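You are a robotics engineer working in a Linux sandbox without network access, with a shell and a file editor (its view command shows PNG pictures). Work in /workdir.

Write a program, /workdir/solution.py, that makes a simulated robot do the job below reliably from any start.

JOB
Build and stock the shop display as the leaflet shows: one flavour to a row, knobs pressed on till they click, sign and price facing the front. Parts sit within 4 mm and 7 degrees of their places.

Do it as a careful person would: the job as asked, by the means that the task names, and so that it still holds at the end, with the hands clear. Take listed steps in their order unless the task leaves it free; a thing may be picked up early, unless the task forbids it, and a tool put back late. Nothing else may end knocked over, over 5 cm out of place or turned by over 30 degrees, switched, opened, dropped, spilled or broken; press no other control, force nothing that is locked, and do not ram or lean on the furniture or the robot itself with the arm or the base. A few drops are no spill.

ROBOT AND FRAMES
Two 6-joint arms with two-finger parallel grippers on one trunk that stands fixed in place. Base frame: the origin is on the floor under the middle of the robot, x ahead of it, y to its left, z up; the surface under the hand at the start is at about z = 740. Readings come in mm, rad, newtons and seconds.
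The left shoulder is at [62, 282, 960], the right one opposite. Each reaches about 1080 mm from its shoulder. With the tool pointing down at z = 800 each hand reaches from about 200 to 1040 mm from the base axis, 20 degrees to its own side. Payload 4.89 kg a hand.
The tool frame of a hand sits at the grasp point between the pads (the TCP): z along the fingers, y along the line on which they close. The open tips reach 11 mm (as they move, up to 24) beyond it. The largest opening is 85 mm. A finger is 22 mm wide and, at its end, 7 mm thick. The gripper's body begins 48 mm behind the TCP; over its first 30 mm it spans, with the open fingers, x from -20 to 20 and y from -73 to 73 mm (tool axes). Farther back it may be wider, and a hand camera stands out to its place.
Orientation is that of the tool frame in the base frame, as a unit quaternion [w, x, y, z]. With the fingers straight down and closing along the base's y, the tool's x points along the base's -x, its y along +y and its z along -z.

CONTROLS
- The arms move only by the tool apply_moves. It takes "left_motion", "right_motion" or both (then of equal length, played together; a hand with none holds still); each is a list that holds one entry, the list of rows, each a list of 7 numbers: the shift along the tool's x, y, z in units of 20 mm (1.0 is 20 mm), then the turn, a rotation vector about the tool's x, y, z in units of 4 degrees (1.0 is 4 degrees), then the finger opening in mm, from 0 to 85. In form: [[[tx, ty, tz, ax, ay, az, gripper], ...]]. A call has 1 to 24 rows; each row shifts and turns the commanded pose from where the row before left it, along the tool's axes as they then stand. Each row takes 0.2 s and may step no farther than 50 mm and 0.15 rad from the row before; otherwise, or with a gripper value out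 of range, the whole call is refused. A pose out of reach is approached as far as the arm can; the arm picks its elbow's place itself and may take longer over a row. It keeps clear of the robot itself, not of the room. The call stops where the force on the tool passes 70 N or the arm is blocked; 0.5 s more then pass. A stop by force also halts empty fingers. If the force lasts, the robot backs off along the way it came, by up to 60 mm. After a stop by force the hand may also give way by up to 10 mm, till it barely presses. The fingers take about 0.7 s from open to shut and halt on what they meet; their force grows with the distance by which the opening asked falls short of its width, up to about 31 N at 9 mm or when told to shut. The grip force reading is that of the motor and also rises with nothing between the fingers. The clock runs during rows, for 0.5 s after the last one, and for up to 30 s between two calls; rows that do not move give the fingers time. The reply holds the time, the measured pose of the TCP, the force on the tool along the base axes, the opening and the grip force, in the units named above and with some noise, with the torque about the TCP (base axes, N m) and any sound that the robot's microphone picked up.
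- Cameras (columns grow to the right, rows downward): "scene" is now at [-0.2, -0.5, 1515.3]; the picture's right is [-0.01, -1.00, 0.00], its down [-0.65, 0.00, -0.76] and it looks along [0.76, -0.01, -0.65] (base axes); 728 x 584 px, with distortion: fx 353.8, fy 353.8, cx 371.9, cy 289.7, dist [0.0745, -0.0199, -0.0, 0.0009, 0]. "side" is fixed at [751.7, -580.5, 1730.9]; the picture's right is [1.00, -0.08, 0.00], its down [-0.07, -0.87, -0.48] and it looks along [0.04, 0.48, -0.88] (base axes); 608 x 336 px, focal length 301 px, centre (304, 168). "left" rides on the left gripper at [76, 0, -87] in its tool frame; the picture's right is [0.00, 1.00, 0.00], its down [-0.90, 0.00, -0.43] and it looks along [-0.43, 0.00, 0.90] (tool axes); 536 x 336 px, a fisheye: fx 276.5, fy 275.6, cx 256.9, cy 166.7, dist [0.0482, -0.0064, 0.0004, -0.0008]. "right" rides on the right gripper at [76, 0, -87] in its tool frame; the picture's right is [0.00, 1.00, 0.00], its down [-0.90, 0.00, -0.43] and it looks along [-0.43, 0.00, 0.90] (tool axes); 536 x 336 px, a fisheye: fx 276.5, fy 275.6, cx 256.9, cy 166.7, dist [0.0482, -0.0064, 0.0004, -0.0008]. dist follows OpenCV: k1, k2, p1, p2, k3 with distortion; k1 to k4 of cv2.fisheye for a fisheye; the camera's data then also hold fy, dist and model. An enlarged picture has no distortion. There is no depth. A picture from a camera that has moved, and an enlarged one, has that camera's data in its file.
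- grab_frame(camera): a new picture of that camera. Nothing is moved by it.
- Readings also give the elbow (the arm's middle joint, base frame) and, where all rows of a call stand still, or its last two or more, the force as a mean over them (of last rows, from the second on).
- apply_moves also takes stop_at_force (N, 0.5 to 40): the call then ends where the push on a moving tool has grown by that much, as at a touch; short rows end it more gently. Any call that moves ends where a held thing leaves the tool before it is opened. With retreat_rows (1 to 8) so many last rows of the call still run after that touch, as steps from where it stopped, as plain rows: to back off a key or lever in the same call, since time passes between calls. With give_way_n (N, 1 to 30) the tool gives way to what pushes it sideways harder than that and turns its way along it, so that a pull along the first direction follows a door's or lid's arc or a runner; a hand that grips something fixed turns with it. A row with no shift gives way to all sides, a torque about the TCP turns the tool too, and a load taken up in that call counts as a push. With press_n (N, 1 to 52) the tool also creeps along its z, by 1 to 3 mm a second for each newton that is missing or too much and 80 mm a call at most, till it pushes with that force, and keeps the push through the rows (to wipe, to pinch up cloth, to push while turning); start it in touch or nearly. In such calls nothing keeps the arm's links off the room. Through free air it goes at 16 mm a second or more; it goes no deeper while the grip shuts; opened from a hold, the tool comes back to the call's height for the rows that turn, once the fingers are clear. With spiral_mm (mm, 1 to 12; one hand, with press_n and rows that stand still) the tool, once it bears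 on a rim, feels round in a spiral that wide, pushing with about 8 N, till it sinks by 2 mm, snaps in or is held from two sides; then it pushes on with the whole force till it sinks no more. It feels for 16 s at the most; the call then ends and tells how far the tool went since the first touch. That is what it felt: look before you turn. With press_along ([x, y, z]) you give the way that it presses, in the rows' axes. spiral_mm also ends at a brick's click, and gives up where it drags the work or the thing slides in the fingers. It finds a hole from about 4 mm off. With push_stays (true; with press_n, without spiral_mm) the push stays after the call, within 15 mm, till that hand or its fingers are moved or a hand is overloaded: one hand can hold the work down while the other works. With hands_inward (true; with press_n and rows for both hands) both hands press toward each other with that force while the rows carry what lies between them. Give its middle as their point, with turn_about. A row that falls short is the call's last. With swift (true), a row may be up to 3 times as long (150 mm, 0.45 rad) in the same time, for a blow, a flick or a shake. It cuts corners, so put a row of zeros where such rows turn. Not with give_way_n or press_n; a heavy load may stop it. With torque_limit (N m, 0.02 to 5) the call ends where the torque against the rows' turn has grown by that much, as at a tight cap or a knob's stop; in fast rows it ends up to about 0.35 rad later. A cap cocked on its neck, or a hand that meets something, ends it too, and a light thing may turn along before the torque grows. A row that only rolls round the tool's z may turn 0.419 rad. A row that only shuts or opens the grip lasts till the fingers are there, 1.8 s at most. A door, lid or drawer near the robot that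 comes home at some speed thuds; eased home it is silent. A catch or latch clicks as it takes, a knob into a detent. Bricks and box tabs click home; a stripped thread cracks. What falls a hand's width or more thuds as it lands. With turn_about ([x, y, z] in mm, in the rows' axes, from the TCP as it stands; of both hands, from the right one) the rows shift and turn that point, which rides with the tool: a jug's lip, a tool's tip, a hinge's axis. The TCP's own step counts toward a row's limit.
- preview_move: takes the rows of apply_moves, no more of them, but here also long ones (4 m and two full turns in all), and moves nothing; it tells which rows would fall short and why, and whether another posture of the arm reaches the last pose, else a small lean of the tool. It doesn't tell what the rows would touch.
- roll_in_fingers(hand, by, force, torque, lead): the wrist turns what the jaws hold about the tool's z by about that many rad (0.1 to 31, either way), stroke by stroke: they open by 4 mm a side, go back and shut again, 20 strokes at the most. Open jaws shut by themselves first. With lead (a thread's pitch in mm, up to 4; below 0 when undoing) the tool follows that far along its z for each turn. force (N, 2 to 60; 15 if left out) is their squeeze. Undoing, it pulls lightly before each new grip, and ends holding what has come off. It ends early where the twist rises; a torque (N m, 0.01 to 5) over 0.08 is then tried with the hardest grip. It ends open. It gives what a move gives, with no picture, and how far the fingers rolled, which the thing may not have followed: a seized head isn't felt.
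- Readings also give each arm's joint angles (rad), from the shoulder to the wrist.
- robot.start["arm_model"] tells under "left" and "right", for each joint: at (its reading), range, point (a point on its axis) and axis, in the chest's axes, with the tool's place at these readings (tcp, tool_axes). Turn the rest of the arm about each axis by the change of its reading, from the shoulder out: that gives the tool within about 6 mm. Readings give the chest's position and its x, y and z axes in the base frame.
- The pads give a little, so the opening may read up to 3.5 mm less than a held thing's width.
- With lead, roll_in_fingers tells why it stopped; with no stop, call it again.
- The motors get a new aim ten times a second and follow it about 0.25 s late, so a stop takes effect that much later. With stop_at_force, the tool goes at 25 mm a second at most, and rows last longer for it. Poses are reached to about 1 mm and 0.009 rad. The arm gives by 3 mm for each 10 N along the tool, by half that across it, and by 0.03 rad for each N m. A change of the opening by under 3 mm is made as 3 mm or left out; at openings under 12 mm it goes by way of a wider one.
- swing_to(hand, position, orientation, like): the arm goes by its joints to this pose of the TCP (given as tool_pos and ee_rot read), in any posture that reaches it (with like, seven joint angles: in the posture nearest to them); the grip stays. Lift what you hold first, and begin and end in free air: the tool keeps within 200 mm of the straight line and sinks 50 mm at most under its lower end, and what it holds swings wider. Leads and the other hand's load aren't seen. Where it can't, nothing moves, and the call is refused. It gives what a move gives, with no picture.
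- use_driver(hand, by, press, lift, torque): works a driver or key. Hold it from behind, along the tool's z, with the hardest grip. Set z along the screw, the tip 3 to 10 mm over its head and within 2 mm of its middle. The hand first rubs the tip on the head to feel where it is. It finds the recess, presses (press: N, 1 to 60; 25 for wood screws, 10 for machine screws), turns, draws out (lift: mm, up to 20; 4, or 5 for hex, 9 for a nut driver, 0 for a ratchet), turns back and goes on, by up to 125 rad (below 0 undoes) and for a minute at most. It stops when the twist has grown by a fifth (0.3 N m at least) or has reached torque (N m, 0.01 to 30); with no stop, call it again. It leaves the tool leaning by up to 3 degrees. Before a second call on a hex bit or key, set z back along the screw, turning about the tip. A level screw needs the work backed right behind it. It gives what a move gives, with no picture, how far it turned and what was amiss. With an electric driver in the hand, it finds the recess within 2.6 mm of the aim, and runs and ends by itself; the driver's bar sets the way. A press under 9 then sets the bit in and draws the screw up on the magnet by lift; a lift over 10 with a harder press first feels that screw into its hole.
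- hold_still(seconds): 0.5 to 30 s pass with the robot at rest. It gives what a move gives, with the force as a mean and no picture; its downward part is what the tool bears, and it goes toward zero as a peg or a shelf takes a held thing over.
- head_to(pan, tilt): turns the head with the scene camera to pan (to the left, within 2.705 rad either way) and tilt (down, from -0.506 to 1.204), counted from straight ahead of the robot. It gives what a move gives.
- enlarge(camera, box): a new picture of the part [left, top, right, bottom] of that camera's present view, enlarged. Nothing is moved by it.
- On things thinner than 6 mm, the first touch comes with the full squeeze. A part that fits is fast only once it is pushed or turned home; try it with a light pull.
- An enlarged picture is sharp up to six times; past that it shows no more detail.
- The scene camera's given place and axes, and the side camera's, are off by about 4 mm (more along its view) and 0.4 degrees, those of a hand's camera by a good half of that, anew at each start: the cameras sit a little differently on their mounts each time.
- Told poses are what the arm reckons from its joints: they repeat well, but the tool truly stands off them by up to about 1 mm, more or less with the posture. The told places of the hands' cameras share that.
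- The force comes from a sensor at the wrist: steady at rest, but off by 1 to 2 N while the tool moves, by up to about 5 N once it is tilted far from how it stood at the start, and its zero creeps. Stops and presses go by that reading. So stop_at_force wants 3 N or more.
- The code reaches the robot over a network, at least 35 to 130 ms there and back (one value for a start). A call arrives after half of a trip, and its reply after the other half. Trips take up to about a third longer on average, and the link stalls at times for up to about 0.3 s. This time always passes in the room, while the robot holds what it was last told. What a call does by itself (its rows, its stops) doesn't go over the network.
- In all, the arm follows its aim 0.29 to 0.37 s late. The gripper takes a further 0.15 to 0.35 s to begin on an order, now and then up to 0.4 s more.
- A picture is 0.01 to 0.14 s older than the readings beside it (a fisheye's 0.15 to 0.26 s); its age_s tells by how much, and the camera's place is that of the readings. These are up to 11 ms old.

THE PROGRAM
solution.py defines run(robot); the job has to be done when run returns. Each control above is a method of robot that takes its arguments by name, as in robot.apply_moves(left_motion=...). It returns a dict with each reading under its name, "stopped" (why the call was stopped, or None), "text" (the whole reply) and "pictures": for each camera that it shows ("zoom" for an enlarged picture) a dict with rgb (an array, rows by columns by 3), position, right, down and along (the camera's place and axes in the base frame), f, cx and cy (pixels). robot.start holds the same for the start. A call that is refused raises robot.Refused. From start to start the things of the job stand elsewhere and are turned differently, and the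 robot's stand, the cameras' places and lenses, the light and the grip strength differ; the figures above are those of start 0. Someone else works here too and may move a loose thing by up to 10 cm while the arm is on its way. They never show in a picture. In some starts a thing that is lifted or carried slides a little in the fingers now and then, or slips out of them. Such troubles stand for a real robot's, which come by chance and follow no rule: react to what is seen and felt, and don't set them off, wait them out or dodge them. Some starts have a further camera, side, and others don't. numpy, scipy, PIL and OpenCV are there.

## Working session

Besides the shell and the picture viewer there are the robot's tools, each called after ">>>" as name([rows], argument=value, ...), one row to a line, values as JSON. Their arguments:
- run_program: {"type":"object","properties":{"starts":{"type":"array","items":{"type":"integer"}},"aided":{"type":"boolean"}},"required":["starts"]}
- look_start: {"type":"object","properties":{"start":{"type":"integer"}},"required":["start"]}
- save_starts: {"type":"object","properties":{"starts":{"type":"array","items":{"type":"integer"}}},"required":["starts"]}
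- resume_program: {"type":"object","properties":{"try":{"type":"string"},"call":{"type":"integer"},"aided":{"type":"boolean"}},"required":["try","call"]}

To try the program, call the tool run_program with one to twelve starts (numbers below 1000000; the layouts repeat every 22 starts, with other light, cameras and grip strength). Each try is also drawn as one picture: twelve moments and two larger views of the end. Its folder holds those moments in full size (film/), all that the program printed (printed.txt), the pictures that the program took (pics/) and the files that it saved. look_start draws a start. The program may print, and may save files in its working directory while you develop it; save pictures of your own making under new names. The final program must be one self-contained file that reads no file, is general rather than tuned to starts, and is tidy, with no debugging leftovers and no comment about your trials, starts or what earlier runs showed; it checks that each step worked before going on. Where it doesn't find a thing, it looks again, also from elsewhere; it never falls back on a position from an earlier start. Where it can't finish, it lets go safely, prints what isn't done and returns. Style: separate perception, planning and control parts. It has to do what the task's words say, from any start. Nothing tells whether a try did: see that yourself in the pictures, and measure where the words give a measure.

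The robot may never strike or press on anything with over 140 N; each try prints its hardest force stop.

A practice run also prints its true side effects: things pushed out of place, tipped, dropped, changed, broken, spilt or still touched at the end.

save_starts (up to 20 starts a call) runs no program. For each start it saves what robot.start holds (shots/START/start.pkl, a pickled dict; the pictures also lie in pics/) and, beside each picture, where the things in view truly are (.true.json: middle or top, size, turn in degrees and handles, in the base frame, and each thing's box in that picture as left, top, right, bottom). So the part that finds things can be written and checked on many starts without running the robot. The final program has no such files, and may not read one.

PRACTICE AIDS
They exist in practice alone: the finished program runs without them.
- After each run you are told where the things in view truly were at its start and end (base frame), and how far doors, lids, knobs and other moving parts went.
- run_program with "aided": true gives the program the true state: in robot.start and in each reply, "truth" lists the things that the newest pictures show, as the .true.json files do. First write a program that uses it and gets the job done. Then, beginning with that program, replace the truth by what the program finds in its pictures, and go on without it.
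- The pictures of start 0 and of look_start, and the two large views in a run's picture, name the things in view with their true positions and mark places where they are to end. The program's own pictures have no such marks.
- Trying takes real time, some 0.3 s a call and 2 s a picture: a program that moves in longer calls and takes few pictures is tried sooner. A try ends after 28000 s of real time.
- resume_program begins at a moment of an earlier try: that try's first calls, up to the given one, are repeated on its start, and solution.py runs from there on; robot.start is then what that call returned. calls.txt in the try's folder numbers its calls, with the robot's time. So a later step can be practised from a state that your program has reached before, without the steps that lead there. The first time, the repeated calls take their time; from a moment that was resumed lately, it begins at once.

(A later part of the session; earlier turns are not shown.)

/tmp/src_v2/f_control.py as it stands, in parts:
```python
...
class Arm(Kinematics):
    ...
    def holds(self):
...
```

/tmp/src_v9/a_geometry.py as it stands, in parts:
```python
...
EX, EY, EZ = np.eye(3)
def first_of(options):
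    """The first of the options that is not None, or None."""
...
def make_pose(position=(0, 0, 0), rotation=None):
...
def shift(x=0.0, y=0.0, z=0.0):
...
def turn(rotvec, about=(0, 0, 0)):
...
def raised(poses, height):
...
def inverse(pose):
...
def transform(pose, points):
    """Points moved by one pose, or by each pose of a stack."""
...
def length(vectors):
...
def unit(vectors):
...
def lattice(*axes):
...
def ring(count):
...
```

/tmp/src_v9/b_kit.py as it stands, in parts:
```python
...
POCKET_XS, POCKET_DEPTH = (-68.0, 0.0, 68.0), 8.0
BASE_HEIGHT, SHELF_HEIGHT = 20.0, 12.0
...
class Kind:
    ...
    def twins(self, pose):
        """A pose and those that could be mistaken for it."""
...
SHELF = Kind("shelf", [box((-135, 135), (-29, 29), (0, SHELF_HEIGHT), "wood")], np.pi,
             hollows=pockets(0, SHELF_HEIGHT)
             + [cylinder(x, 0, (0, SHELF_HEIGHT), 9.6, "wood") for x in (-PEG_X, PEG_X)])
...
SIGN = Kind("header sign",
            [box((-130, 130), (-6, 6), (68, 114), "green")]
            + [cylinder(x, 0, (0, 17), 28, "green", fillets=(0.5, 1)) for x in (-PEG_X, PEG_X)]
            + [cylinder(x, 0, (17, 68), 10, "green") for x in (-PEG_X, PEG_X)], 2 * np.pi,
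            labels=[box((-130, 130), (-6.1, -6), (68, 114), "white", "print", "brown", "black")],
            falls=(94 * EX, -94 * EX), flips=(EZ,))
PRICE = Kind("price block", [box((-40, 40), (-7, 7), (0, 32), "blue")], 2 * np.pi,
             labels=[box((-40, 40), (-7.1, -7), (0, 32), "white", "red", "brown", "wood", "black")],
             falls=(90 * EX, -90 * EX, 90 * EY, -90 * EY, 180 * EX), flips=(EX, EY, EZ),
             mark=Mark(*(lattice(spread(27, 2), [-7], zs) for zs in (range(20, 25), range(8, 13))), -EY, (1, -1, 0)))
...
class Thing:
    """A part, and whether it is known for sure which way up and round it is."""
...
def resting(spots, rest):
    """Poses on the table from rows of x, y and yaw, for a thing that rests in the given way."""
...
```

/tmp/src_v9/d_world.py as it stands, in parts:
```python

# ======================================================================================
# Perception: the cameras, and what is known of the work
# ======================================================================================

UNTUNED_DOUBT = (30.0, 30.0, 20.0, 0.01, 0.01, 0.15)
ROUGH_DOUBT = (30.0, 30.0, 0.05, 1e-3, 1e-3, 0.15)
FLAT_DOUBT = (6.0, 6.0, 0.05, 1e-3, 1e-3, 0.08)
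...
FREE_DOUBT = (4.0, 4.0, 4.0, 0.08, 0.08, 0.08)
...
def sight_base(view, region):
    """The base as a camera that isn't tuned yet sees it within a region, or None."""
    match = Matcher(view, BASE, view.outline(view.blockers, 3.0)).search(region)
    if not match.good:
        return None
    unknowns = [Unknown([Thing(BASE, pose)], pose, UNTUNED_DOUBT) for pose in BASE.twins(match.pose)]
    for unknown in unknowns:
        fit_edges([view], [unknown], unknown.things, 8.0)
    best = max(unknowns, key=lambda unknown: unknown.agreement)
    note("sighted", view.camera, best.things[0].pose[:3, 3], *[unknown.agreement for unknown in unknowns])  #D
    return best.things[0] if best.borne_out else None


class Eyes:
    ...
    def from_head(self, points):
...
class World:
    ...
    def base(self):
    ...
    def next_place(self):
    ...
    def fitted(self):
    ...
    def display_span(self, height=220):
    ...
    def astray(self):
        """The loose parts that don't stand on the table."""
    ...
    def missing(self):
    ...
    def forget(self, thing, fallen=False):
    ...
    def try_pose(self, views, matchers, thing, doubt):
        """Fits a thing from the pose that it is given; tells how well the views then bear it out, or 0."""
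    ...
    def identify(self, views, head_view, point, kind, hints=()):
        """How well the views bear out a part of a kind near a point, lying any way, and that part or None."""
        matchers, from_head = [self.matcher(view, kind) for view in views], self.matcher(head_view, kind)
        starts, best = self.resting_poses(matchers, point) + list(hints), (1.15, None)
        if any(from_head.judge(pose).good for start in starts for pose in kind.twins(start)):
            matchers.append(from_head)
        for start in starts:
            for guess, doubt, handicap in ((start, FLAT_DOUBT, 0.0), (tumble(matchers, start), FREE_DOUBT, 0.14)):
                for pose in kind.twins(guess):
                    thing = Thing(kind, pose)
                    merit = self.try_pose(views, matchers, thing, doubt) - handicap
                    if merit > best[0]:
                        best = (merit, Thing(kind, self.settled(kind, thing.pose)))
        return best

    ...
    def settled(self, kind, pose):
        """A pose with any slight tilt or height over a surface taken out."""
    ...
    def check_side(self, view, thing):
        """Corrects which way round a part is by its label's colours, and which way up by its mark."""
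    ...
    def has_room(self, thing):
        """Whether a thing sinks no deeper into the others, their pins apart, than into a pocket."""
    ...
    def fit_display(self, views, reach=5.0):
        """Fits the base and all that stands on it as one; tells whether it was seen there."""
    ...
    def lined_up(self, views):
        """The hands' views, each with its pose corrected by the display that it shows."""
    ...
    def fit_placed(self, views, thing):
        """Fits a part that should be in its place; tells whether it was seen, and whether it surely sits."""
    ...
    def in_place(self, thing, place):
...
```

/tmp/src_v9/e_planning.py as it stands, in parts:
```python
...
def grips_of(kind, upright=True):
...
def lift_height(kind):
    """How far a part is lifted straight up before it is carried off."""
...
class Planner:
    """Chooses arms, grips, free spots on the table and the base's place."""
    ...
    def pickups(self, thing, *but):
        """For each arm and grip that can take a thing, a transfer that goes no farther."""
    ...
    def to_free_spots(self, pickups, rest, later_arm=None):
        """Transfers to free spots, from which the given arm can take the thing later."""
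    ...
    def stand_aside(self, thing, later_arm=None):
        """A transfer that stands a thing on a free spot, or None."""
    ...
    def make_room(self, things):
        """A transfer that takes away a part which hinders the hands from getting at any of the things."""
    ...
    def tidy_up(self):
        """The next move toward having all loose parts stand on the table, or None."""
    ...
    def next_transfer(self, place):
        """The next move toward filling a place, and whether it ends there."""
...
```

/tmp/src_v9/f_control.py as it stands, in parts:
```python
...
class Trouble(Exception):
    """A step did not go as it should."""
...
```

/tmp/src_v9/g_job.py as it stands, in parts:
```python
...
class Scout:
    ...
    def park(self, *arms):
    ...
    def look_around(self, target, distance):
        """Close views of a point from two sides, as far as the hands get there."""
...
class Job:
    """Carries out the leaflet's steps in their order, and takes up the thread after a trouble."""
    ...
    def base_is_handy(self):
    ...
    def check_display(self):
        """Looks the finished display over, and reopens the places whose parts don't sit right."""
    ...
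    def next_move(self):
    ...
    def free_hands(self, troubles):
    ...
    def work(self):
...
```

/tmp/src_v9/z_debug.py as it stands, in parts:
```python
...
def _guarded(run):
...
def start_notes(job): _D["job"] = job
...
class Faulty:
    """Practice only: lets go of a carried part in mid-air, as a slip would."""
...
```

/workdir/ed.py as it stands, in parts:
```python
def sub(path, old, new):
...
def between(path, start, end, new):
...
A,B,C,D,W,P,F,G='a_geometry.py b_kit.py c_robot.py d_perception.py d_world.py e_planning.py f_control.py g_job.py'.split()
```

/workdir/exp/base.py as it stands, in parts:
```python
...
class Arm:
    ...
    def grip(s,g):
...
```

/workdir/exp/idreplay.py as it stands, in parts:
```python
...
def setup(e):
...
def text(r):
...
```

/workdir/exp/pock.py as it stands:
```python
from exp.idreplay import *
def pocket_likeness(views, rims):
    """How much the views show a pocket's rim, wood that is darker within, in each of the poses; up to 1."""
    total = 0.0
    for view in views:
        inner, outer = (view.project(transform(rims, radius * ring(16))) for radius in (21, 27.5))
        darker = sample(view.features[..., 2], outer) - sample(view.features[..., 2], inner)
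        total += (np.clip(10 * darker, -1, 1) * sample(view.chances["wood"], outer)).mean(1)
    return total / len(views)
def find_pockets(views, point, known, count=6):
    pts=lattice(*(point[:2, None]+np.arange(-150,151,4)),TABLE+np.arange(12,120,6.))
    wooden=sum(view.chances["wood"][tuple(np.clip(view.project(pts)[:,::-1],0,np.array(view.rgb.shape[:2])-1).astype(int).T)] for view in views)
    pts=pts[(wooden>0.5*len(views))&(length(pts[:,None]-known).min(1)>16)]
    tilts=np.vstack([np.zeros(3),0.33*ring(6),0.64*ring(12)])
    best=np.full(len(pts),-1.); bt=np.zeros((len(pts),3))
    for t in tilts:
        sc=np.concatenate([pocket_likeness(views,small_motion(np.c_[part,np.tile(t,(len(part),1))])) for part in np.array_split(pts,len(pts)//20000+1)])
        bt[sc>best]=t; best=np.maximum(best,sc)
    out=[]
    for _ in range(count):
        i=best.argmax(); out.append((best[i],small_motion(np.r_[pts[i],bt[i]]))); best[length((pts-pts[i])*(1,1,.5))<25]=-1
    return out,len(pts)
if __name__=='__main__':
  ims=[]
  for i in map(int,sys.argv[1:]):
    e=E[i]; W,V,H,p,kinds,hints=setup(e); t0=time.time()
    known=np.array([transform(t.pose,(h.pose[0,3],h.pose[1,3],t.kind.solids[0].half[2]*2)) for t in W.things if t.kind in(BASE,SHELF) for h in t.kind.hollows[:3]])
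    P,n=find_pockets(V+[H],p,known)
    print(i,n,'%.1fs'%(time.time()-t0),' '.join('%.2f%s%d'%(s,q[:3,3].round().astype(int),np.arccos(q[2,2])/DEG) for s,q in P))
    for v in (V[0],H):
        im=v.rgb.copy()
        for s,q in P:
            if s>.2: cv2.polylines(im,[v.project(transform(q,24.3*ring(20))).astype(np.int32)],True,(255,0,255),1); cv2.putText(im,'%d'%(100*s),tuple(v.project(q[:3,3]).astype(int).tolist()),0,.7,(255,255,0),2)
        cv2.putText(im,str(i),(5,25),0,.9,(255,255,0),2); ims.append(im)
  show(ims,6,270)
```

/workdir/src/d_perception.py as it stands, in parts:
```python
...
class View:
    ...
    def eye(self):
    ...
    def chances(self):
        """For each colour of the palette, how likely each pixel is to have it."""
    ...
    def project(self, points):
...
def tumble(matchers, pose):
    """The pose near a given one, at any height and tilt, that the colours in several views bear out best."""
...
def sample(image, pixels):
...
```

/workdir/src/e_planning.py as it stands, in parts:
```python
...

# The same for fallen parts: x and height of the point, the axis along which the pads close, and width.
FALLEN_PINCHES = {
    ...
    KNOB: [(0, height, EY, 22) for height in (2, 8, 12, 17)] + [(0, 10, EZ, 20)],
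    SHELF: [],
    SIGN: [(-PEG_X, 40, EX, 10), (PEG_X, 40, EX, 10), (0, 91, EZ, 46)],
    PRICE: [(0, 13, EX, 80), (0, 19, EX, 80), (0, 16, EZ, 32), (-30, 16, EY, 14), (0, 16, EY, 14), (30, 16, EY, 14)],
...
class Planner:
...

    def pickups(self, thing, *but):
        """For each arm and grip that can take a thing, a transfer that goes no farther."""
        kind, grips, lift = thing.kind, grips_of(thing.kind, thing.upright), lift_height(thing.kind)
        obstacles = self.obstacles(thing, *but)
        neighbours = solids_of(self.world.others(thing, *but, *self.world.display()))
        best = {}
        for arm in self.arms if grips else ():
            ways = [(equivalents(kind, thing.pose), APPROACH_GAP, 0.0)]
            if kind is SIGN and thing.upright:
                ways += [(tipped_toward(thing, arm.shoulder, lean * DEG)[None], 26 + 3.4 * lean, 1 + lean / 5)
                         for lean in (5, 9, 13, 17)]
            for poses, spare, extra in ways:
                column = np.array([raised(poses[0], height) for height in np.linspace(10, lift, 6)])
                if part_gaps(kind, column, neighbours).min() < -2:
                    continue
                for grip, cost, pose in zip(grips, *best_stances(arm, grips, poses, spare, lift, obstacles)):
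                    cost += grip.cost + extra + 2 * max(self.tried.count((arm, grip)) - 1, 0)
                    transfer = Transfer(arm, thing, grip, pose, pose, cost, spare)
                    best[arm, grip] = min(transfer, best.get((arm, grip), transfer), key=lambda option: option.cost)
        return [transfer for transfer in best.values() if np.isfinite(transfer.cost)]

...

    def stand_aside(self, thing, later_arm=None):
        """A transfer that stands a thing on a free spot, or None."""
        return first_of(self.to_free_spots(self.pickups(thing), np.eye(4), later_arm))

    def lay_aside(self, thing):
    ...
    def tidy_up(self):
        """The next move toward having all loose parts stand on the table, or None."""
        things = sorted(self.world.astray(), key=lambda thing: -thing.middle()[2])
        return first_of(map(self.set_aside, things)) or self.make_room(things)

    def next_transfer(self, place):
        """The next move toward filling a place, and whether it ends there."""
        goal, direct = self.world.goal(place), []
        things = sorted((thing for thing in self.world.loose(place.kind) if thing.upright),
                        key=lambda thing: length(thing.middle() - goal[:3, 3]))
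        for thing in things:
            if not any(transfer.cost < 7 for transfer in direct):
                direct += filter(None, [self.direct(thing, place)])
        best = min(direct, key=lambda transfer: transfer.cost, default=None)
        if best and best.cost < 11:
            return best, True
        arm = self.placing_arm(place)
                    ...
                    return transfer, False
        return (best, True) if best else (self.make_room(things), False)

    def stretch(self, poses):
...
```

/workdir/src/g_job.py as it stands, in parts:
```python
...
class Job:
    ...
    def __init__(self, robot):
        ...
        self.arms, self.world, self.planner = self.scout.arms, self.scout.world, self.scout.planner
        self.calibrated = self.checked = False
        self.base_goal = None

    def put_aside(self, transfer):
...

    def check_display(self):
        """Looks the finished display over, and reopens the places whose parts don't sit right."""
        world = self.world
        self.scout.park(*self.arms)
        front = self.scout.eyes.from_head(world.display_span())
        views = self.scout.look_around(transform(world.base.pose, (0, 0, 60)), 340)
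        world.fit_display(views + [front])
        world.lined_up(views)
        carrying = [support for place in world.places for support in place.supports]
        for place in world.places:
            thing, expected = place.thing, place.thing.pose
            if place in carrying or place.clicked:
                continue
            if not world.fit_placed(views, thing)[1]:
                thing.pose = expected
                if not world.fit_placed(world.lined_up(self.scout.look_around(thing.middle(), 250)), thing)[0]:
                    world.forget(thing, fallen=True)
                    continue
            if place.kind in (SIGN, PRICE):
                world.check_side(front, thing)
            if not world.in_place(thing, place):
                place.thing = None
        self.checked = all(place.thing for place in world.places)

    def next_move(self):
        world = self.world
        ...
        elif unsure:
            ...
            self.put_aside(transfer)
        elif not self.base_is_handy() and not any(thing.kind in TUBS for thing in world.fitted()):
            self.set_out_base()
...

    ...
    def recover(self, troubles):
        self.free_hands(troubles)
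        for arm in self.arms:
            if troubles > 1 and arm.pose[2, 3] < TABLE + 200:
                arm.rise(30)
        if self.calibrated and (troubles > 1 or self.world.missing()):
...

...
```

View /workdir/pics/m.png

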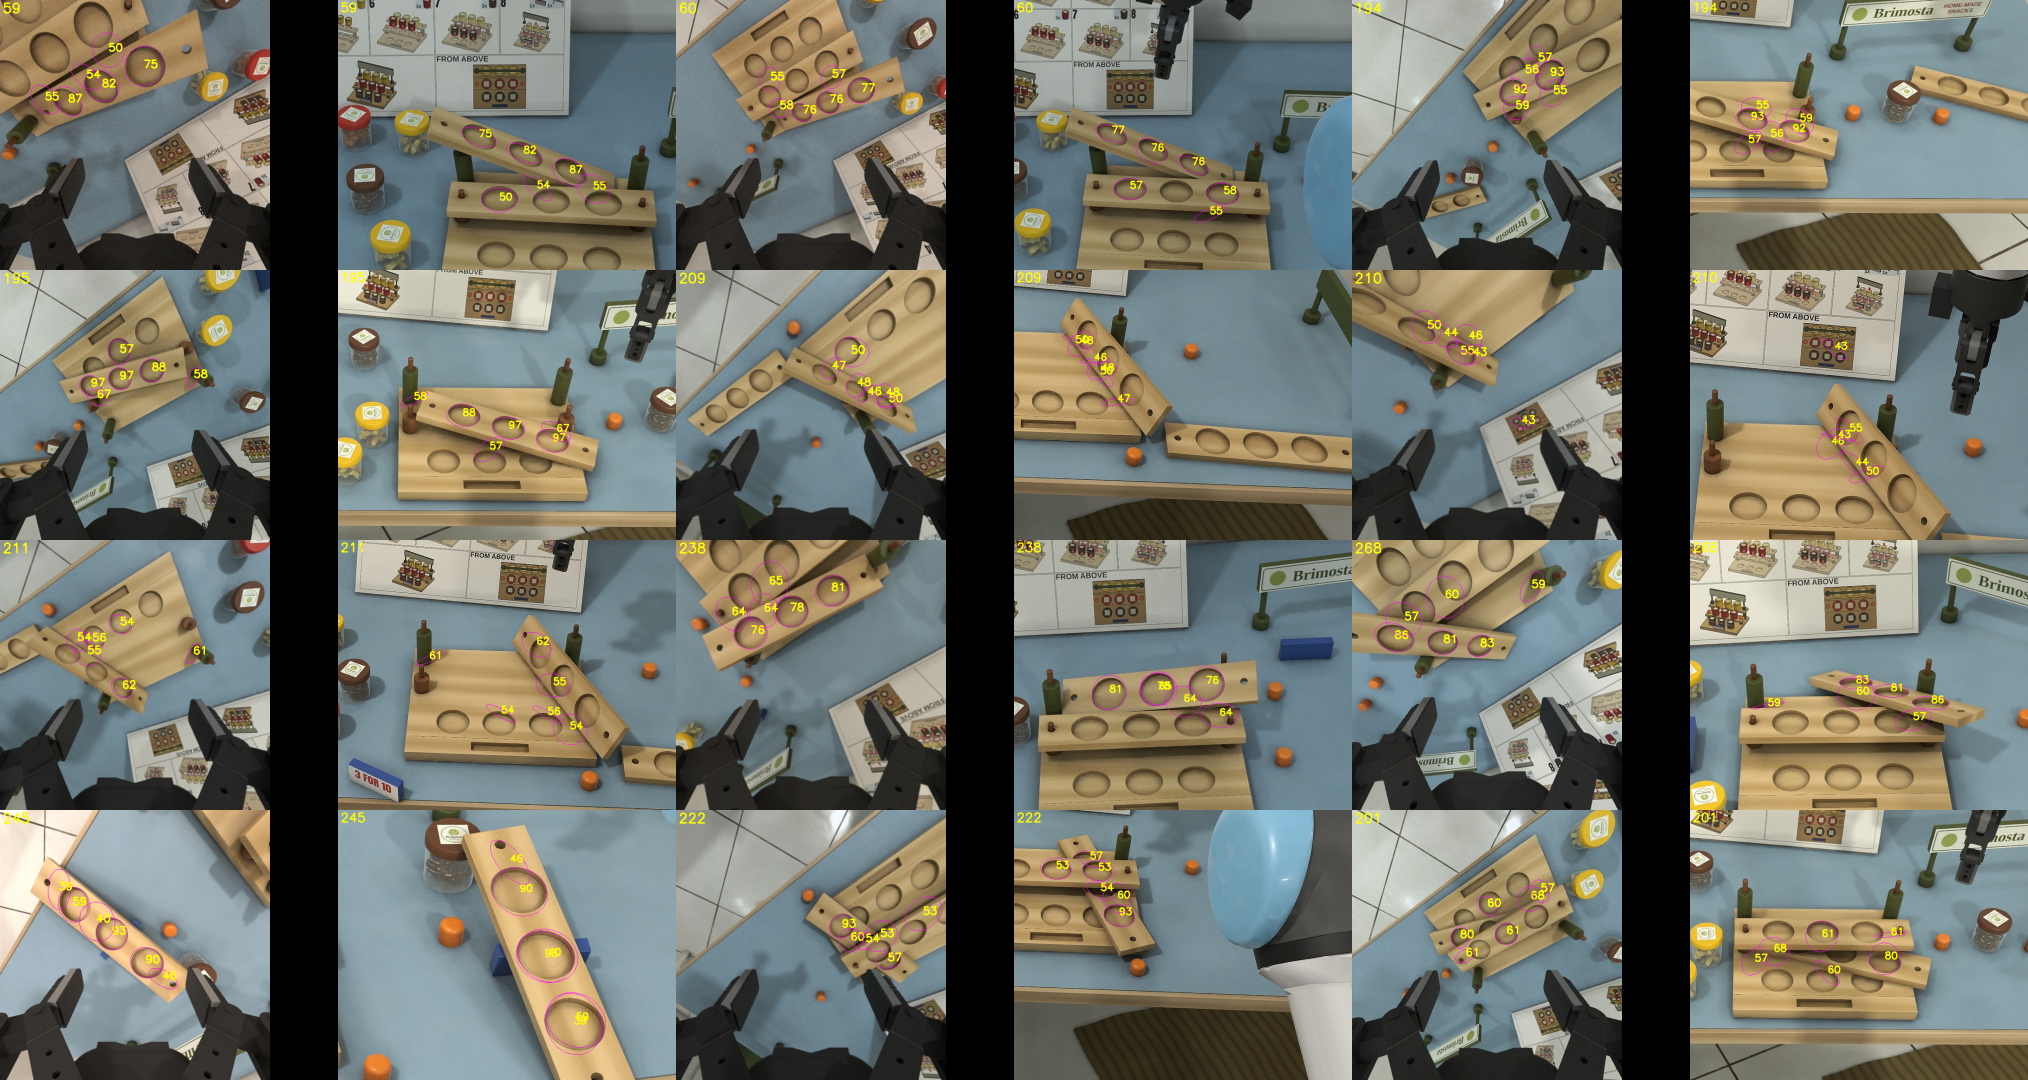

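```bash
cd /workdir && cat exp/slips.py; python3 -m exp.slips 2>&1 | tail -80
```

```text
import glob,re
for d in sorted(glob.glob('runs/0[12][0-9]_start*')):
    try: L=open(d+'/log.txt').read().splitlines(); M=open(d+'/moves.txt').read().splitlines()
    except: continue
    if any('INJECTED' in l for l in L): continue
    for i,l in enumerate(L):
        if 'TROUBLE' in l and 'slipped' in l:
            t=float(l.split()[0]); g=[x for x in L[:i] if ' gripped ' in x][-1]; tg=float(g.split()[0])
            m=[x for x in M if abs(float(x.split()[1])-t)<0.6][-1]; m0=[x for x in M if abs(float(x.split()[1])-tg)<0.6][-1]
            P=lambda m:re.search(r'\[(.*?)\]',m).group(1)
            idn=[x for x in L[i:] if 'identified' in x and 'None' not in x][:1]
            print(d[5:],l.split('the ')[1][:12],'dt %.0f'%(t-tg),'from',P(m0),'at',P(m),'gap',m.split('gap ')[1][:4],'|',idn[0][idn[0].find('ied')+4:][:60] if idn else '')
015_start1 tall post sl dt 2 from 839.8 -367.4 789.9 at 839.4 -367.3 854.7 gap 0.0  | 
015_start1 red tub slip dt 2 from 839.7 -513.8 792.0 at 839.3 -513.7 855.9 gap 35.1 | 
015_start1 red tub slip dt 4 from 839.7 -513.8 792.0 at 839.2 -513.6 910.4 gap 0.0  | 
015_start1 red tub slip dt 2 from 839.6 -499.1 791.7 at 839.7 -499.0 856.3 gap 40.0 | 
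015_start1 red tub slip dt 4 from 839.6 -499.1 791.7 at 839.3 -498.8 910.0 gap 0.0  | 
015_start1 red tub slip dt 7 from 825.9 -541.4 792.5 at 827.0 -541.8 829.6 gap 23.2 | 
015_start1 red tub slip dt 9 from 825.9 -541.4 792.5 at 826.7 -541.7 910.2 gap 0.0  | 
015_start1 red tub slip dt 8 from 839.7 -498.9 792.1 at 840.0 -499.1 814.2 gap 40.0 | 
018_start1 yellow tub s dt 6 from 773.4 351.9 794.0 at 798.1 132.5 941.4 gap 0.0  | 
018_start102 knob slipped dt 4 from 677.0 -66.7 768.2 at 814.7 -267.3 833.9 gap 0.0  | 
018_start102 shelf slippe dt 1 from 766.3 -391.5 761.3 at 766.2 -391.3 807.2 gap 31.6 | 
022_start209 red tub slip dt 1 from 907.8 145.7 793.3 at 907.9 145.4 858.2 gap 32.7 | red tub up 1.00 [910.1 146.7 766.0]
023_start213 knob slipped dt 9 from 704.2 -157.7 769.5 at 867.4 -363.1 784.4 gap 0.0  | knob up 0.00 [878.6 -370.9 751.0]
023_start214 tall post sl dt 5 from 878.6 -461.4 788.4 at 865.2 -322.2 873.5 gap 0.0  | tall post up 1.00 [873.5 -411.8 781.5]
023_start214 short post s dt 6 from 891.7 -286.7 773.1 at 760.5 43.9 857.2 gap 0.0  | short post up 1.00 [680.7 -10.0 784.5]
023_start214 short post s dt 4 from 878.5 -371.6 772.9 at 805.5 -324.8 857.0 gap 0.0  | short post up 1.00 [879.3 -380.7 764.5]
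024_start225 red tub slip dt 4 from 663.1 257.8 793.2 at 588.4 174.0 933.4 gap 30.4 | red tub up -1.00 [786.4 -149.3 786.0]
024_start228 price block  dt 5 from 743.0 371.4 783.9 at 706.7 202.5 886.6 gap 0.0  | price block up 1.00 [752.2 245.8 756.0]
024_start228 header sign  dt 1 from 1026.7 -363.0 846.7 at 1026.7 -362.9 882.2 gap 0.0  | header sign up 1.00 [1028.2 -359.2 797.0]
024_start229 shelf slippe dt 1 from 772.5 -415.0 760.9 at 772.5 -414.9 808.5 gap 43.6 | shelf up 1.00 [774.0 -414.6 746.0]
025_start225 knob slipped dt 8 from 714.1 -216.4 768.4 at 854.7 -315.8 784.6 gap 0.0  | knob up -0.93 [848.4 -280.2 753.2]
025_start225 short post s dt 5 from 627.9 -330.6 771.6 at 766.3 10.5 856.4 gap 0.0  | short post up 0.00 [795.3 5.1 772.0]
025_start236 shelf slippe dt 2 from 682.9 -344.7 760.8 at 683.5 -344.6 804.3 gap 7.2  | shelf up 1.00 [685.1 -343.5 746.0]
025_start236 header sign  dt 8 from 815.0 -593.9 846.4 at 758.8 -337.4 1000.9 gap 0.0  | header sign up 1.00 [745.6 -377.0 797.0]
025_start239 short post s dt 6 from 889.6 -588.0 772.3 at 782.9 -273.9 857.7 gap 0.0  | short post up 0.00 [739.5 -335.1 752.0]
025_start239 short post s dt 2 from 783.4 -289.3 771.3 at 782.8 -289.3 833.9 gap 0.0  | short post up 1.00 [779.4 -289.7 764.5]
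025_start239 brown tub sl dt 2 from 882.6 -473.5 793.5 at 881.6 -473.7 855.5 gap 28.0 | brown tub up 1.00 [879.6 -460.9 766.0]
025_start239 price block  dt 4 from 798.0 174.8 783.8 at 790.9 161.5 912.3 gap 0.0  | price block up -0.00 [818.9 193.3 747.0]
025_start239 price block  dt 12 from 657.7 -100.5 783.3 at 839.6 -346.9 790.2 gap 62.8 | price block up 1.00 [867.2 -345.2 756.0]
025_start239 price block  dt 3 from 870.5 -344.6 785.5 at 870.5 -344.6 850.4 gap 0.0  | 
025_start244 tall post sl dt 1 from 882.7 -393.9 788.3 at 883.2 -395.1 852.9 gap 0.0  | tall post up 1.00 [882.2 -394.1 781.5]
025_start244 short post s dt 25 from 1075.8 -369.9 773.0 at 742.4 -244.9 810.4 gap 0.0  | short post up 0.00 [710.4 -223.6 772.0]
025_start244 price block  dt 5 from 785.8 -439.9 777.8 at 681.2 -202.5 905.9 gap 0.0  | 
027_start239 shelf slippe dt 2 from 791.4 -572.0 760.8 at 792.0 -571.8 808.7 gap 5.2  | shelf up 1.00 [790.3 -573.2 746.0]
027_start242 short post s dt 4 from 608.1 -262.6 771.0 at 759.9 -190.0 856.2 gap 0.0  | short post up -0.17 [663.6 -209.5 751.4]
027_start244 short post s dt 4 from 1074.8 -370.2 773.1 at 1068.5 -371.7 966.1 gap 0.0  | short post up -0.00 [1012.6 -398.6 752.0]
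027_start250 price block  dt 1 from 716.9 60.8 777.1 at 716.6 60.9 830.9 gap 0.0  | price block up 1.00 [717.5 92.6 756.0]
027_start250 brown tub sl dt 4 from 1030.2 332.8 794.8 at 1004.5 306.6 921.2 gap 26.2 | brown tub up 1.00 [1029.2 332.2 766.0]
027_start250 header sign  dt 3 from 1026.6 -362.1 846.9 at 955.0 -376.2 951.9 gap 0.0  | header sign up 1.00 [1032.6 -348.7 797.0]
027_start252 short post s dt 12 from 1075.4 -369.4 772.8 at 735.9 -167.8 1040.9 gap 0.0  | short post up -0.39 [709.1 -141.6 764.7]
028_start239 shelf slippe dt 6 from 792.3 -573.0 761.2 at 809.2 -382.7 913.8 gap 5.2  | shelf up 1.00 [815.5 -454.1 746.0]
028_start239 knob slipped dt 5 from 765.6 -378.0 767.7 at 761.4 -216.3 916.0 gap 0.0  | knob up 1.00 [613.6 -326.5 750.0]
028_start242 price block  dt 2 from 755.4 -559.6 785.1 at 755.3 -559.3 842.1 gap 0.0  | price block up 1.00 [725.0 -558.2 756.0]
028_start254 tall post sl dt 6 from 933.0 -559.2 788.3 at 832.7 -207.7 874.1 gap 0.0  | tall post up -0.00 [904.8 -311.3 752.1]
028_start256 header sign  dt 5 from 815.3 -593.9 846.7 at 736.1 -415.9 998.1 gap 0.0  | header sign up 1.00 [743.3 -437.6 797.0]
029_start254 short post s dt 7 from 880.1 -442.5 773.5 at 750.7 84.1 858.6 gap 0.0  | short post up 0.00 [786.3 67.9 772.0]
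029_start262 tall post sl dt 5 from 1047.7 -361.7 790.1 at 832.0 -222.2 925.2 gap 0.0  | tall post up 0.10 [871.4 -329.0 755.6]
029_start262 shelf slippe dt 4 from 837.5 -484.4 761.9 at 837.4 -467.0 913.7 gap 13.7 | shelf up 1.00 [838.1 -482.9 746.0]
029_start262 yellow tub s dt 5 from 987.6 253.1 794.0 at 881.7 153.8 942.0 gap 5.3  | yellow tub up 1.00 [919.1 225.7 766.0]
029_start262 price block  dt 5 from 746.5 -484.9 784.5 at 708.0 -266.8 886.3 gap 0.0  | price block up 1.00 [723.7 -383.8 756.0]
029_start263 red tub slip dt 5 from 733.9 504.4 793.3 at 756.1 160.5 907.9 gap 7.6  | red tub up 1.00 [750.6 243.9 766.0]
029_start269 yellow tub s dt 1 from 761.1 320.1 794.0 at 761.4 319.7 845.0 gap 13.7 | yellow tub up 1.00 [761.0 319.0 766.0]
```

```bash
cd /workdir && python3 - <<'E'
from ed import *
sub(D,'''

# ======================================================================================
# Perception: exact poses from edges
''','''

def pocket_likeness(views, rims):
    """For each pose, how much the views show the rim of a pocket there: wood that is darker within; up to 1."""
    total = 0.0
    for view in views:
        inner, outer = (view.project(transform(rims, radius * ring(16))) for radius in (21, 27.5))
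        darker = sample(view.features[..., 2], outer) - sample(view.features[..., 2], inner)
        total += (np.clip(10 * darker, -1, 1) * sample(view.chances["wood"], outer)).mean(1)
    return total / len(views)


def find_pockets(views, point):
    """The rims of the pockets around a point, at any height and tilt, the clearest first."""
    spots, found, pockets = lattice(*(point[:2, None] + np.arange(-150, 151, 4)), [0]), [], []
    for height, tilt in itertools.product(range(12, 120, 6), [0 * EX, *(0.33 * ring(6)), *(0.64 * ring(12))]):
        rims = resting(spots, raised(turn(tilt), height))
        scores = pocket_likeness(views, rims)
        found += zip(scores[scores > 0.55], rims[scores > 0.55])
    for _, rim in sorted(found, key=lambda option: -option[0]):
        if len(pockets) < 12 and all(length((rim - other)[:3, 3] * (1, 1, 0.5)) > 25 for other in pockets):
            pockets.append(rim)
    return pockets


def shelves_by_pockets(views, point):
    """Poses for a shelf from pairs of pockets, the likeliest first.  These show even where wood lies on wood."""
    poses, row = [], np.array([shift(x, 0, SHELF_HEIGHT) for x in POCKET_XS])
    for middle, outer in itertools.permutations(find_pockets(views, point), 2):
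        along = (outer - middle)[:3, 3]
        if abs(length(along) - POCKET_XS[-1]) < 9:
            along, across = unit(along), unit(np.cross((outer + middle)[:3, 2], along))
            poses.append(make_pose(middle[:3, 3], np.c_[along, across, np.cross(along, across)]) @ inverse(row[1]))
    return sorted(poses, key=lambda pose: -pocket_likeness(views, pose @ row).sum())


# ======================================================================================
# Perception: exact poses from edges
''')
between(W,'''        for start in starts:
            for guess, doubt, handicap in''','''        return best

    @staticmethod''','''        guesses = [guess for start in starts
                   for guess in ((start, FLAT_DOUBT, 0.0), (tumble(matchers, start), FREE_DOUBT, 0.14))]
        if kind is SHELF:
            poses = [pose for pose in shelves_by_pockets(views + [head_view], point) if self.has_room(Thing(kind, pose))]
            guesses += [(pose, FREE_DOUBT, 0.05) for pose in poses[:3]]
        for guess, doubt, handicap in guesses:
            for pose in kind.twins(guess):
                thing = Thing(kind, pose)
                merit = self.try_pose(views, matchers, thing, doubt) - handicap
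                if merit > best[0]:
                    best = (merit, Thing(kind, self.settled(kind, thing.pose)))
''')
E
sed -n '/def identify/,/staticmethod/p' src/d_world.py; cat ed.py; time K=shelf OMP_NUM_THREADS=1 OPENBLAS_NUM_THREADS=1 python3 -m exp.idreplay c b
```

```text
    def identify(self, views, head_view, point, kind, hints=()):
        """How well the views bear out a part of a kind near a point, lying any way, and that part or None."""
        matchers, from_head = [self.matcher(view, kind) for view in views], self.matcher(head_view, kind)
        starts, best = self.resting_poses(matchers, point) + list(hints), (1.15, None)
        if any(from_head.judge(pose).good for start in starts for pose in kind.twins(start)):
            matchers.append(from_head)
        guesses = [guess for start in starts
                   for guess in ((start, FLAT_DOUBT, 0.0), (tumble(matchers, start), FREE_DOUBT, 0.14))]
        if kind is SHELF:
            poses = [pose for pose in shelves_by_pockets(views + [head_view], point) if self.has_room(Thing(kind, pose))]
            guesses += [(pose, FREE_DOUBT, 0.05) for pose in poses[:3]]
        for guess, doubt, handicap in guesses:
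            for pose in kind.twins(guess):
                thing = Thing(kind, pose)
                merit = self.try_pose(views, matchers, thing, doubt) - handicap
                if merit > best[0]:
                    best = (merit, Thing(kind, self.settled(kind, thing.pose)))
        return best

    @staticmethod
def sub(path, old, new):
    path='/workdir/src/'+path; s=open(path).read()
    assert s.count(old)==1, (path, old, s.count(old))
    open(path,'w').write(s.replace(old,new))
def between(path, start, end, new):
    path='/workdir/src/'+path; s=open(path).read()
    assert s.count(start)==1, (path, start, s.count(start))
    a=s.index(start); b=s.index(end,a) if end else len(s)
    open(path,'w').write(s[:a]+new+s[b:])
A,B,C,D,W,P,F,G='a_geometry.py b_kit.py c_robot.py d_perception.py d_world.py e_planning.py f_control.py g_job.py'.split()
57 cpu mean 9.0 max 10.2 found 25
59 25 242 565 [300, 302, 304] [936. -17. 754.] | None -> shelf up 0.93 [843. -34. 816.] yaw -94 merit 1.71
60 25 242 578 [305, 308, 310] [842. -73. 826.] | None -> shelf up 0.93 [843. -35. 815.] yaw -94 merit 1.75
61 25 242 599 [313, 316, 318] [855.  36. 850.] | None -> shelf up 0.93 [843. -37. 814.] yaw -94 merit 1.74
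63 25 242 660 [335, 338, 340] [904.  26. 754.] | None -> shelf up 0.93 [843. -36. 816.] yaw -94 merit 1.70
64 25 242 680 [344, 346, 348] [894. -50. 754.] | None -> shelf up 0.93 [843. -35. 816.] yaw -94 merit 1.75
65 25 242 706 [352, 355, 357] [810. -36. 806.] | None -> shelf up 0.93 [843. -35. 815.] yaw -94 merit 1.77
194 30 2 850 [406, 409, 411] [ 706. -288.  754.] | None -> shelf up 0.99 [ 727. -163.  778.] yaw -107 merit 1.54
195 30 2 860 [412, 414, 416] [ 746. -135.  792.] | None -> shelf up 0.99 [ 728. -163.  778.] yaw 73 merit 1.69
198 30 2 970 [456, 458, 460] [ 636. -142.  770.] | None -> shelf up 0.99 [ 727. -162.  778.] yaw 73 merit 1.66
238 30 5 898 [420, 423, 425] [ 893. -163.  746.] | None -> shelf up 0.87 [ 810. -138.  805.] yaw 77 merit 1.71
268 30 8 587 [263, 266, 268] [908. -86. 754.] | None -> shelf up 0.92 [ 836. -134.  793.] yaw 45 merit 1.75
real	4m27.183s
user	8m42.255s
sys	0m1.105s
```

```bash
cd /workdir && python3 - <<'E'
from ed import *
sub(W,'''            poses = [pose for pose in shelves_by_pockets(views + [head_view], point) if self.has_room(Thing(kind, pose))]
            guesses += [(pose, FREE_DOUBT, 0.05) for pose in poses[:3]]
''','''            guesses += [(pose, FREE_DOUBT, 0.05) for pose in shelves_by_pockets(views + [head_view], point)
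                        if self.has_room(Thing(kind, pose))][:3]
''')
sub(P,"    SHELF: [],\n","    SHELF: [(x, 6, EY, 58) for x in range(-105, 106, 21)],\n")
sub(P,"# The same for fallen parts:","# The same for parts that are fallen or hemmed in:")
sub(P,'''    def pickups(self, thing, *but):
        """For each arm and grip that can take a thing, a transfer that goes no farther."""
        kind, grips, lift = thing.kind, grips_of(thing.kind, thing.upright), lift_height(thing.kind)
''','''    def pickups(self, thing, *but, anyhow=False):
        """For each arm and grip that can take a thing, a transfer that goes no farther."""
        kind, grips, lift = thing.kind, grips_of(thing.kind, thing.upright and not anyhow), lift_height(thing.kind)
''')
sub(P,'''    def stand_aside(self, thing, later_arm=None):
        """A transfer that stands a thing on a free spot, or None."""
        return first_of(self.to_free_spots(self.pickups(thing), np.eye(4), later_arm))
''','''    def stand_aside(self, thing, later_arm=None, anyhow=False):
        """A transfer that stands a thing on a free spot, or None."""
        return first_of(self.to_free_spots(self.pickups(thing, anyhow=anyhow), np.eye(4), later_arm))

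    def pull_out(self, things):
        """As a last resort, a transfer that takes one of the things to a free spot with any grip that holds."""
        return first_of(self.stand_aside(thing, anyhow=True) for thing in things if self.moved_aside.count(thing) < 2)
''')
sub(P,'''        return first_of(map(self.set_aside, things)) or self.make_room(things)
''','''        return first_of(map(self.set_aside, things)) or self.make_room(things) or self.pull_out(things)
''')
sub(P,'''        return (best, True) if best else (self.make_room(things), False)
''','''        return (best, True) if best else (self.make_room(things) or self.pull_out(things), False)
''')
between(G,'''    def check_display(self):''','''    def next_move(self):''','''    def check_display(self):
        """Looks the display over, and reopens the places whose parts don't sit right."""
        world, places = self.world, [place for place in self.world.places if place.thing]
        self.scout.park(*self.arms)
        front = self.scout.eyes.from_head(world.display_span())
        views = self.scout.look_around(transform(world.base.pose, (0, 0, 60)), 340)
        world.fit_display(views + [front])
        world.lined_up(views)
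        carrying = [support for place in places for support in place.supports]
        for place in places:
            thing, expected = place.thing, place.thing.pose
            if place in carrying or place.clicked:
                continue
            if not world.fit_placed(views, thing)[1]:
                thing.pose = expected
                if not world.fit_placed(world.lined_up(self.scout.look_around(thing.middle(), 250)), thing)[0]:
                    world.forget(thing, fallen=True)
                    raise Trouble(f"the {place.name} is gone from its place")
            if place.kind in (SIGN, PRICE):
                world.check_side(front, thing)
            if not world.in_place(thing, place):
                place.thing = None
        self.shaken, self.checked = False, all(place.thing for place in world.places)

''')
sub(G,'''        self.calibrated = self.checked = False
''','''        self.calibrated = self.checked = False
        self.shaken = False  # whether something has fallen since the display was last looked over
''')
sub(G,'''        elif not self.base_is_handy() and''','''        elif self.shaken and world.fitted():
            self.check_display()
        elif not self.base_is_handy() and''')
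sub(G,'''        self.free_hands(troubles)
        for arm in self.arms:
            if troubles > 1''','''        self.free_hands(troubles)
        self.shaken |= self.world.upset and bool(self.world.fitted())
        for arm in self.arms:
            if troubles > 1''')
sub(G,"elif self.shaken and world.fitted():","elif self.shaken:")
E
cat > exp/shelfplan.py <<'E'
from exp.idreplay import *
R=pickle.load(open('/tmp/id_c.pkl','rb')); st=load(0)
class A(Kinematics):
    load=None
arms=[A(n,st) for n in('left','right')]
for i,(e,r) in enumerate(zip(E,R)):
    if r and r[1]=='shelf':
        W,V,H,p,kinds,hints=setup(e); x=Thing(SHELF,r[2]); W.things.append(x); P=Planner(W,arms); t0=time.time()
        t=P.tidy_up() if W.astray() else P.next_transfer(W.next_place())[0]
        print(i,e['run'],e['start'],text(r),'astray',len(W.astray()),'->',t and (t.thing.kind.name,t.arm.name,round(t.cost,1),transform(t.grip.tool,EZ*15).round(),t.end[:3,3].round()),'%.0fs'%(time.time()-t0),flush=True)
E
python3 -m exp.shelfplan
```

```text
31 24 229 shelf up 1.00 [ 774. -415.  746.] yaw 86 merit 1.89 astray 0 -> ('shelf', 'right', np.float64(1.7), array([0., 0., 6.]), array([772., -81., 786.])) 0s
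40 25 236 shelf up 1.00 [ 685. -344.  746.] yaw 89 merit 1.88 astray 0 -> ('shelf', 'right', np.float64(1.7), array([0., 0., 6.]), array([787., -57., 786.])) 0s
59 25 242 shelf up 0.93 [843. -34. 816.] yaw -94 merit 1.71 astray 1 -> ('shelf', 'right', np.float64(1.8), array([-0.,  0.,  8.]), array([ 768., -375.,  740.])) 1s
60 25 242 shelf up 0.93 [843. -35. 815.] yaw -94 merit 1.75 astray 1 -> ('shelf', 'right', np.float64(1.8), array([-0.,  0.,  8.]), array([ 768., -375.,  740.])) 1s
61 25 242 shelf up 0.93 [843. -37. 814.] yaw -94 merit 1.74 astray 1 -> ('shelf', 'right', np.float64(1.8), array([-0.,  0.,  8.]), array([ 768., -375.,  740.])) 1s
63 25 242 shelf up 0.93 [843. -36. 816.] yaw -94 merit 1.70 astray 1 -> ('shelf', 'right', np.float64(1.8), array([-0.,  0.,  8.]), array([ 768., -375.,  740.])) 1s
64 25 242 shelf up 0.93 [843. -35. 816.] yaw -94 merit 1.75 astray 1 -> ('shelf', 'right', np.float64(1.8), array([-0.,  0.,  8.]), array([ 768., -375.,  740.])) 1s
65 25 242 shelf up 0.93 [843. -35. 815.] yaw -94 merit 1.77 astray 1 -> ('shelf', 'right', np.float64(1.8), array([-0.,  0.,  8.]), array([ 768., -375.,  740.])) 1s
77 27 239 shelf up 1.00 [ 790. -573.  746.] yaw 90 merit 1.87 astray 0 -> ('shelf', 'right', np.float64(1.6), array([0., 0., 6.]), array([834., -84., 820.])) 0s
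102 28 239 shelf up 1.00 [ 816. -454.  746.] yaw 177 merit 1.87 astray 0 -> ('shelf', 'right', np.float64(1.4), array([0., 0., 6.]), array([834., -84., 820.])) 0s
133 29 262 shelf up 1.00 [ 838. -483.  746.] yaw 83 merit 1.90 astray 0 -> ('shelf', 'right', np.float64(1.6), array([0., 0., 6.]), array([842., -81., 820.])) 0s
147 30 0 shelf up 0.98 [ 772. -261.  764.] yaw -26 merit 1.83 astray 1 -> ('shelf', 'right', np.float64(1.5), array([0., 0., 6.]), array([ 782., -372.,  740.])) 1s
153 30 0 shelf up 1.00 [ 763. -368.  746.] yaw 87 merit 1.88 astray 0 -> ('shelf', 'right', np.float64(3.3), array([0., 0., 9.]), array([776., -66., 786.])) 0s
194 30 2 shelf up 0.99 [ 727. -163.  778.] yaw -107 merit 1.54 astray 1 -> ('shelf', 'right', np.float64(1.6), array([0., 0., 6.]), array([ 687., -456.,  740.])) 1s
195 30 2 shelf up 0.99 [ 728. -163.  778.] yaw 73 merit 1.69 astray 1 -> ('shelf', 'right', np.float64(1.6), array([0., 0., 6.]), array([ 687., -456.,  740.])) 1s
198 30 2 shelf up 0.99 [ 727. -162.  778.] yaw 73 merit 1.66 astray 1 -> ('shelf', 'right', np.float64(1.6), array([0., 0., 6.]), array([ 687., -456.,  740.])) 1s
234 30 5 shelf up 1.00 [ 761. -307.  766.] yaw 165 merit 1.86 astray 1 -> ('shelf', 'right', np.float64(1.6), array([0., 0., 8.]), array([ 783., -417.,  740.])) 1s
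237 30 5 shelf up 1.00 [ 675. -492.  746.] yaw 91 merit 1.88 astray 0 -> ('shelf', 'right', np.float64(1.6), array([0., 0., 6.]), array([ 819., -113.,  820.])) 0s
238 30 5 shelf up 0.87 [ 810. -138.  805.] yaw 77 merit 1.71 astray 1 -> ('shelf', 'right', np.float64(5.8), array([-65.,   0.,  13.]), array([ 755., -501.,  740.])) 2s
241 30 6 shelf up 1.00 [ 872. -193.  746.] yaw 17 merit 1.86 astray 0 -> ('shelf', 'right', np.float64(3.8), array([-63.,  -0.,   6.]), array([ 863., -251.,  740.])) 0s
268 30 8 shelf up 0.92 [ 836. -134.  793.] yaw 45 merit 1.75 astray 1 -> ('shelf', 'right', np.float64(3.6), array([22.,  0.,  9.]), array([ 730., -384.,  740.])) 1s
269 30 8 shelf up 0.92 [ 836. -134.  792.] yaw -135 merit 1.68 astray 1 -> ('shelf', 'right', np.float64(3.7), array([22.,  0.,  9.]), array([ 730., -384.,  740.])) 1s
270 30 8 shelf up 0.91 [811. -74. 816.] yaw 89 merit 1.59 astray 1 -> ('shelf', 'right', np.float64(3.8), array([-0.,  0., 13.]), array([ 730., -384.,  740.])) 1s
275 31 275 shelf up 1.00 [ 768. -374.  746.] yaw 89 merit 1.89 astray 0 -> ('shelf', 'right', np.float64(1.7), array([0., 0., 6.]), array([754., -28., 786.])) 0s
278 31 280 shelf up 1.00 [ 791. -398.  746.] yaw 79 merit 1.88 astray 0 -> ('shelf', 'right', np.float64(1.7), array([0., 0., 6.]), array([855., -57., 820.])) 0s
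```

```bash
cd /workdir && python3 - <<'E'
from ed import *
sub(G,'''        carrying = [support for place in places for support in place.supports]
        for place in places:
            thing, expected = place.thing, place.thing.pose
            if place in carrying or place.clicked:
                continue
''','''        for place in reversed(places):
            thing, expected = place.thing, place.thing.pose
            if place.clicked or any(place in other.supports for other in places if other.thing):
                continue  # what it carries vouches for it
''')
sub(G,"                continue  # what it carries vouches for it\n","                continue  # its click, or what it carries, vouches for it\n")
E
cat exp/faulty2.py; cat mkexp.py; cat build.py
cat > exp/faulty3.py <<'E'
def run(robot):
    job = Job(Faulty(robot, {"shelf": 0.55}))
    start_notes(job)
    step = job.next_move
    def next_move():
        if len(job.world.fitted()) >= 7 and not job.shaken and not job.world.astray() and all(p.thing for p in job.world.places[:7]): job.checked = True
        else: step()
    job.next_move = next_move
    job.work()
    print("fitted", len(job.world.fitted()), "missing", [k.name for k in job.world.missing()], "last:", job.last_setback)
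run = _guarded(run)
E
python3 mkexp.py exp/faulty3.py
```

```text
def run(robot):
    job = Job(Faulty(robot, dict(tub=0.08, post=0.15, knob=0.2, shelf=0.55, block=0.3, sign=0.6)))
    start_notes(job)
    job.work()
    job.finish()
run = _guarded(run)
# mkexp.py FILE : solution.py = src + FILE (which defines run)
import sys,subprocess
subprocess.run(['python3','build.py'],stdout=subprocess.DEVNULL)
open('solution.py','a').write('\n\n'+open(sys.argv[1]).read())
import glob,sys
final=len(sys.argv)>1 and sys.argv[1]=='final'
s=''.join(open(f).read() for f in sorted(glob.glob('/workdir/src/*.py')) if not(final and 'z_debug' in f))
if final: s=''.join(l for l in s.splitlines(True) if not l.rstrip().endswith('#D'))
compile(s,'solution.py','exec'); open('/workdir/solution.py','w').write(s); print(s.count('\n'),'lines')
```

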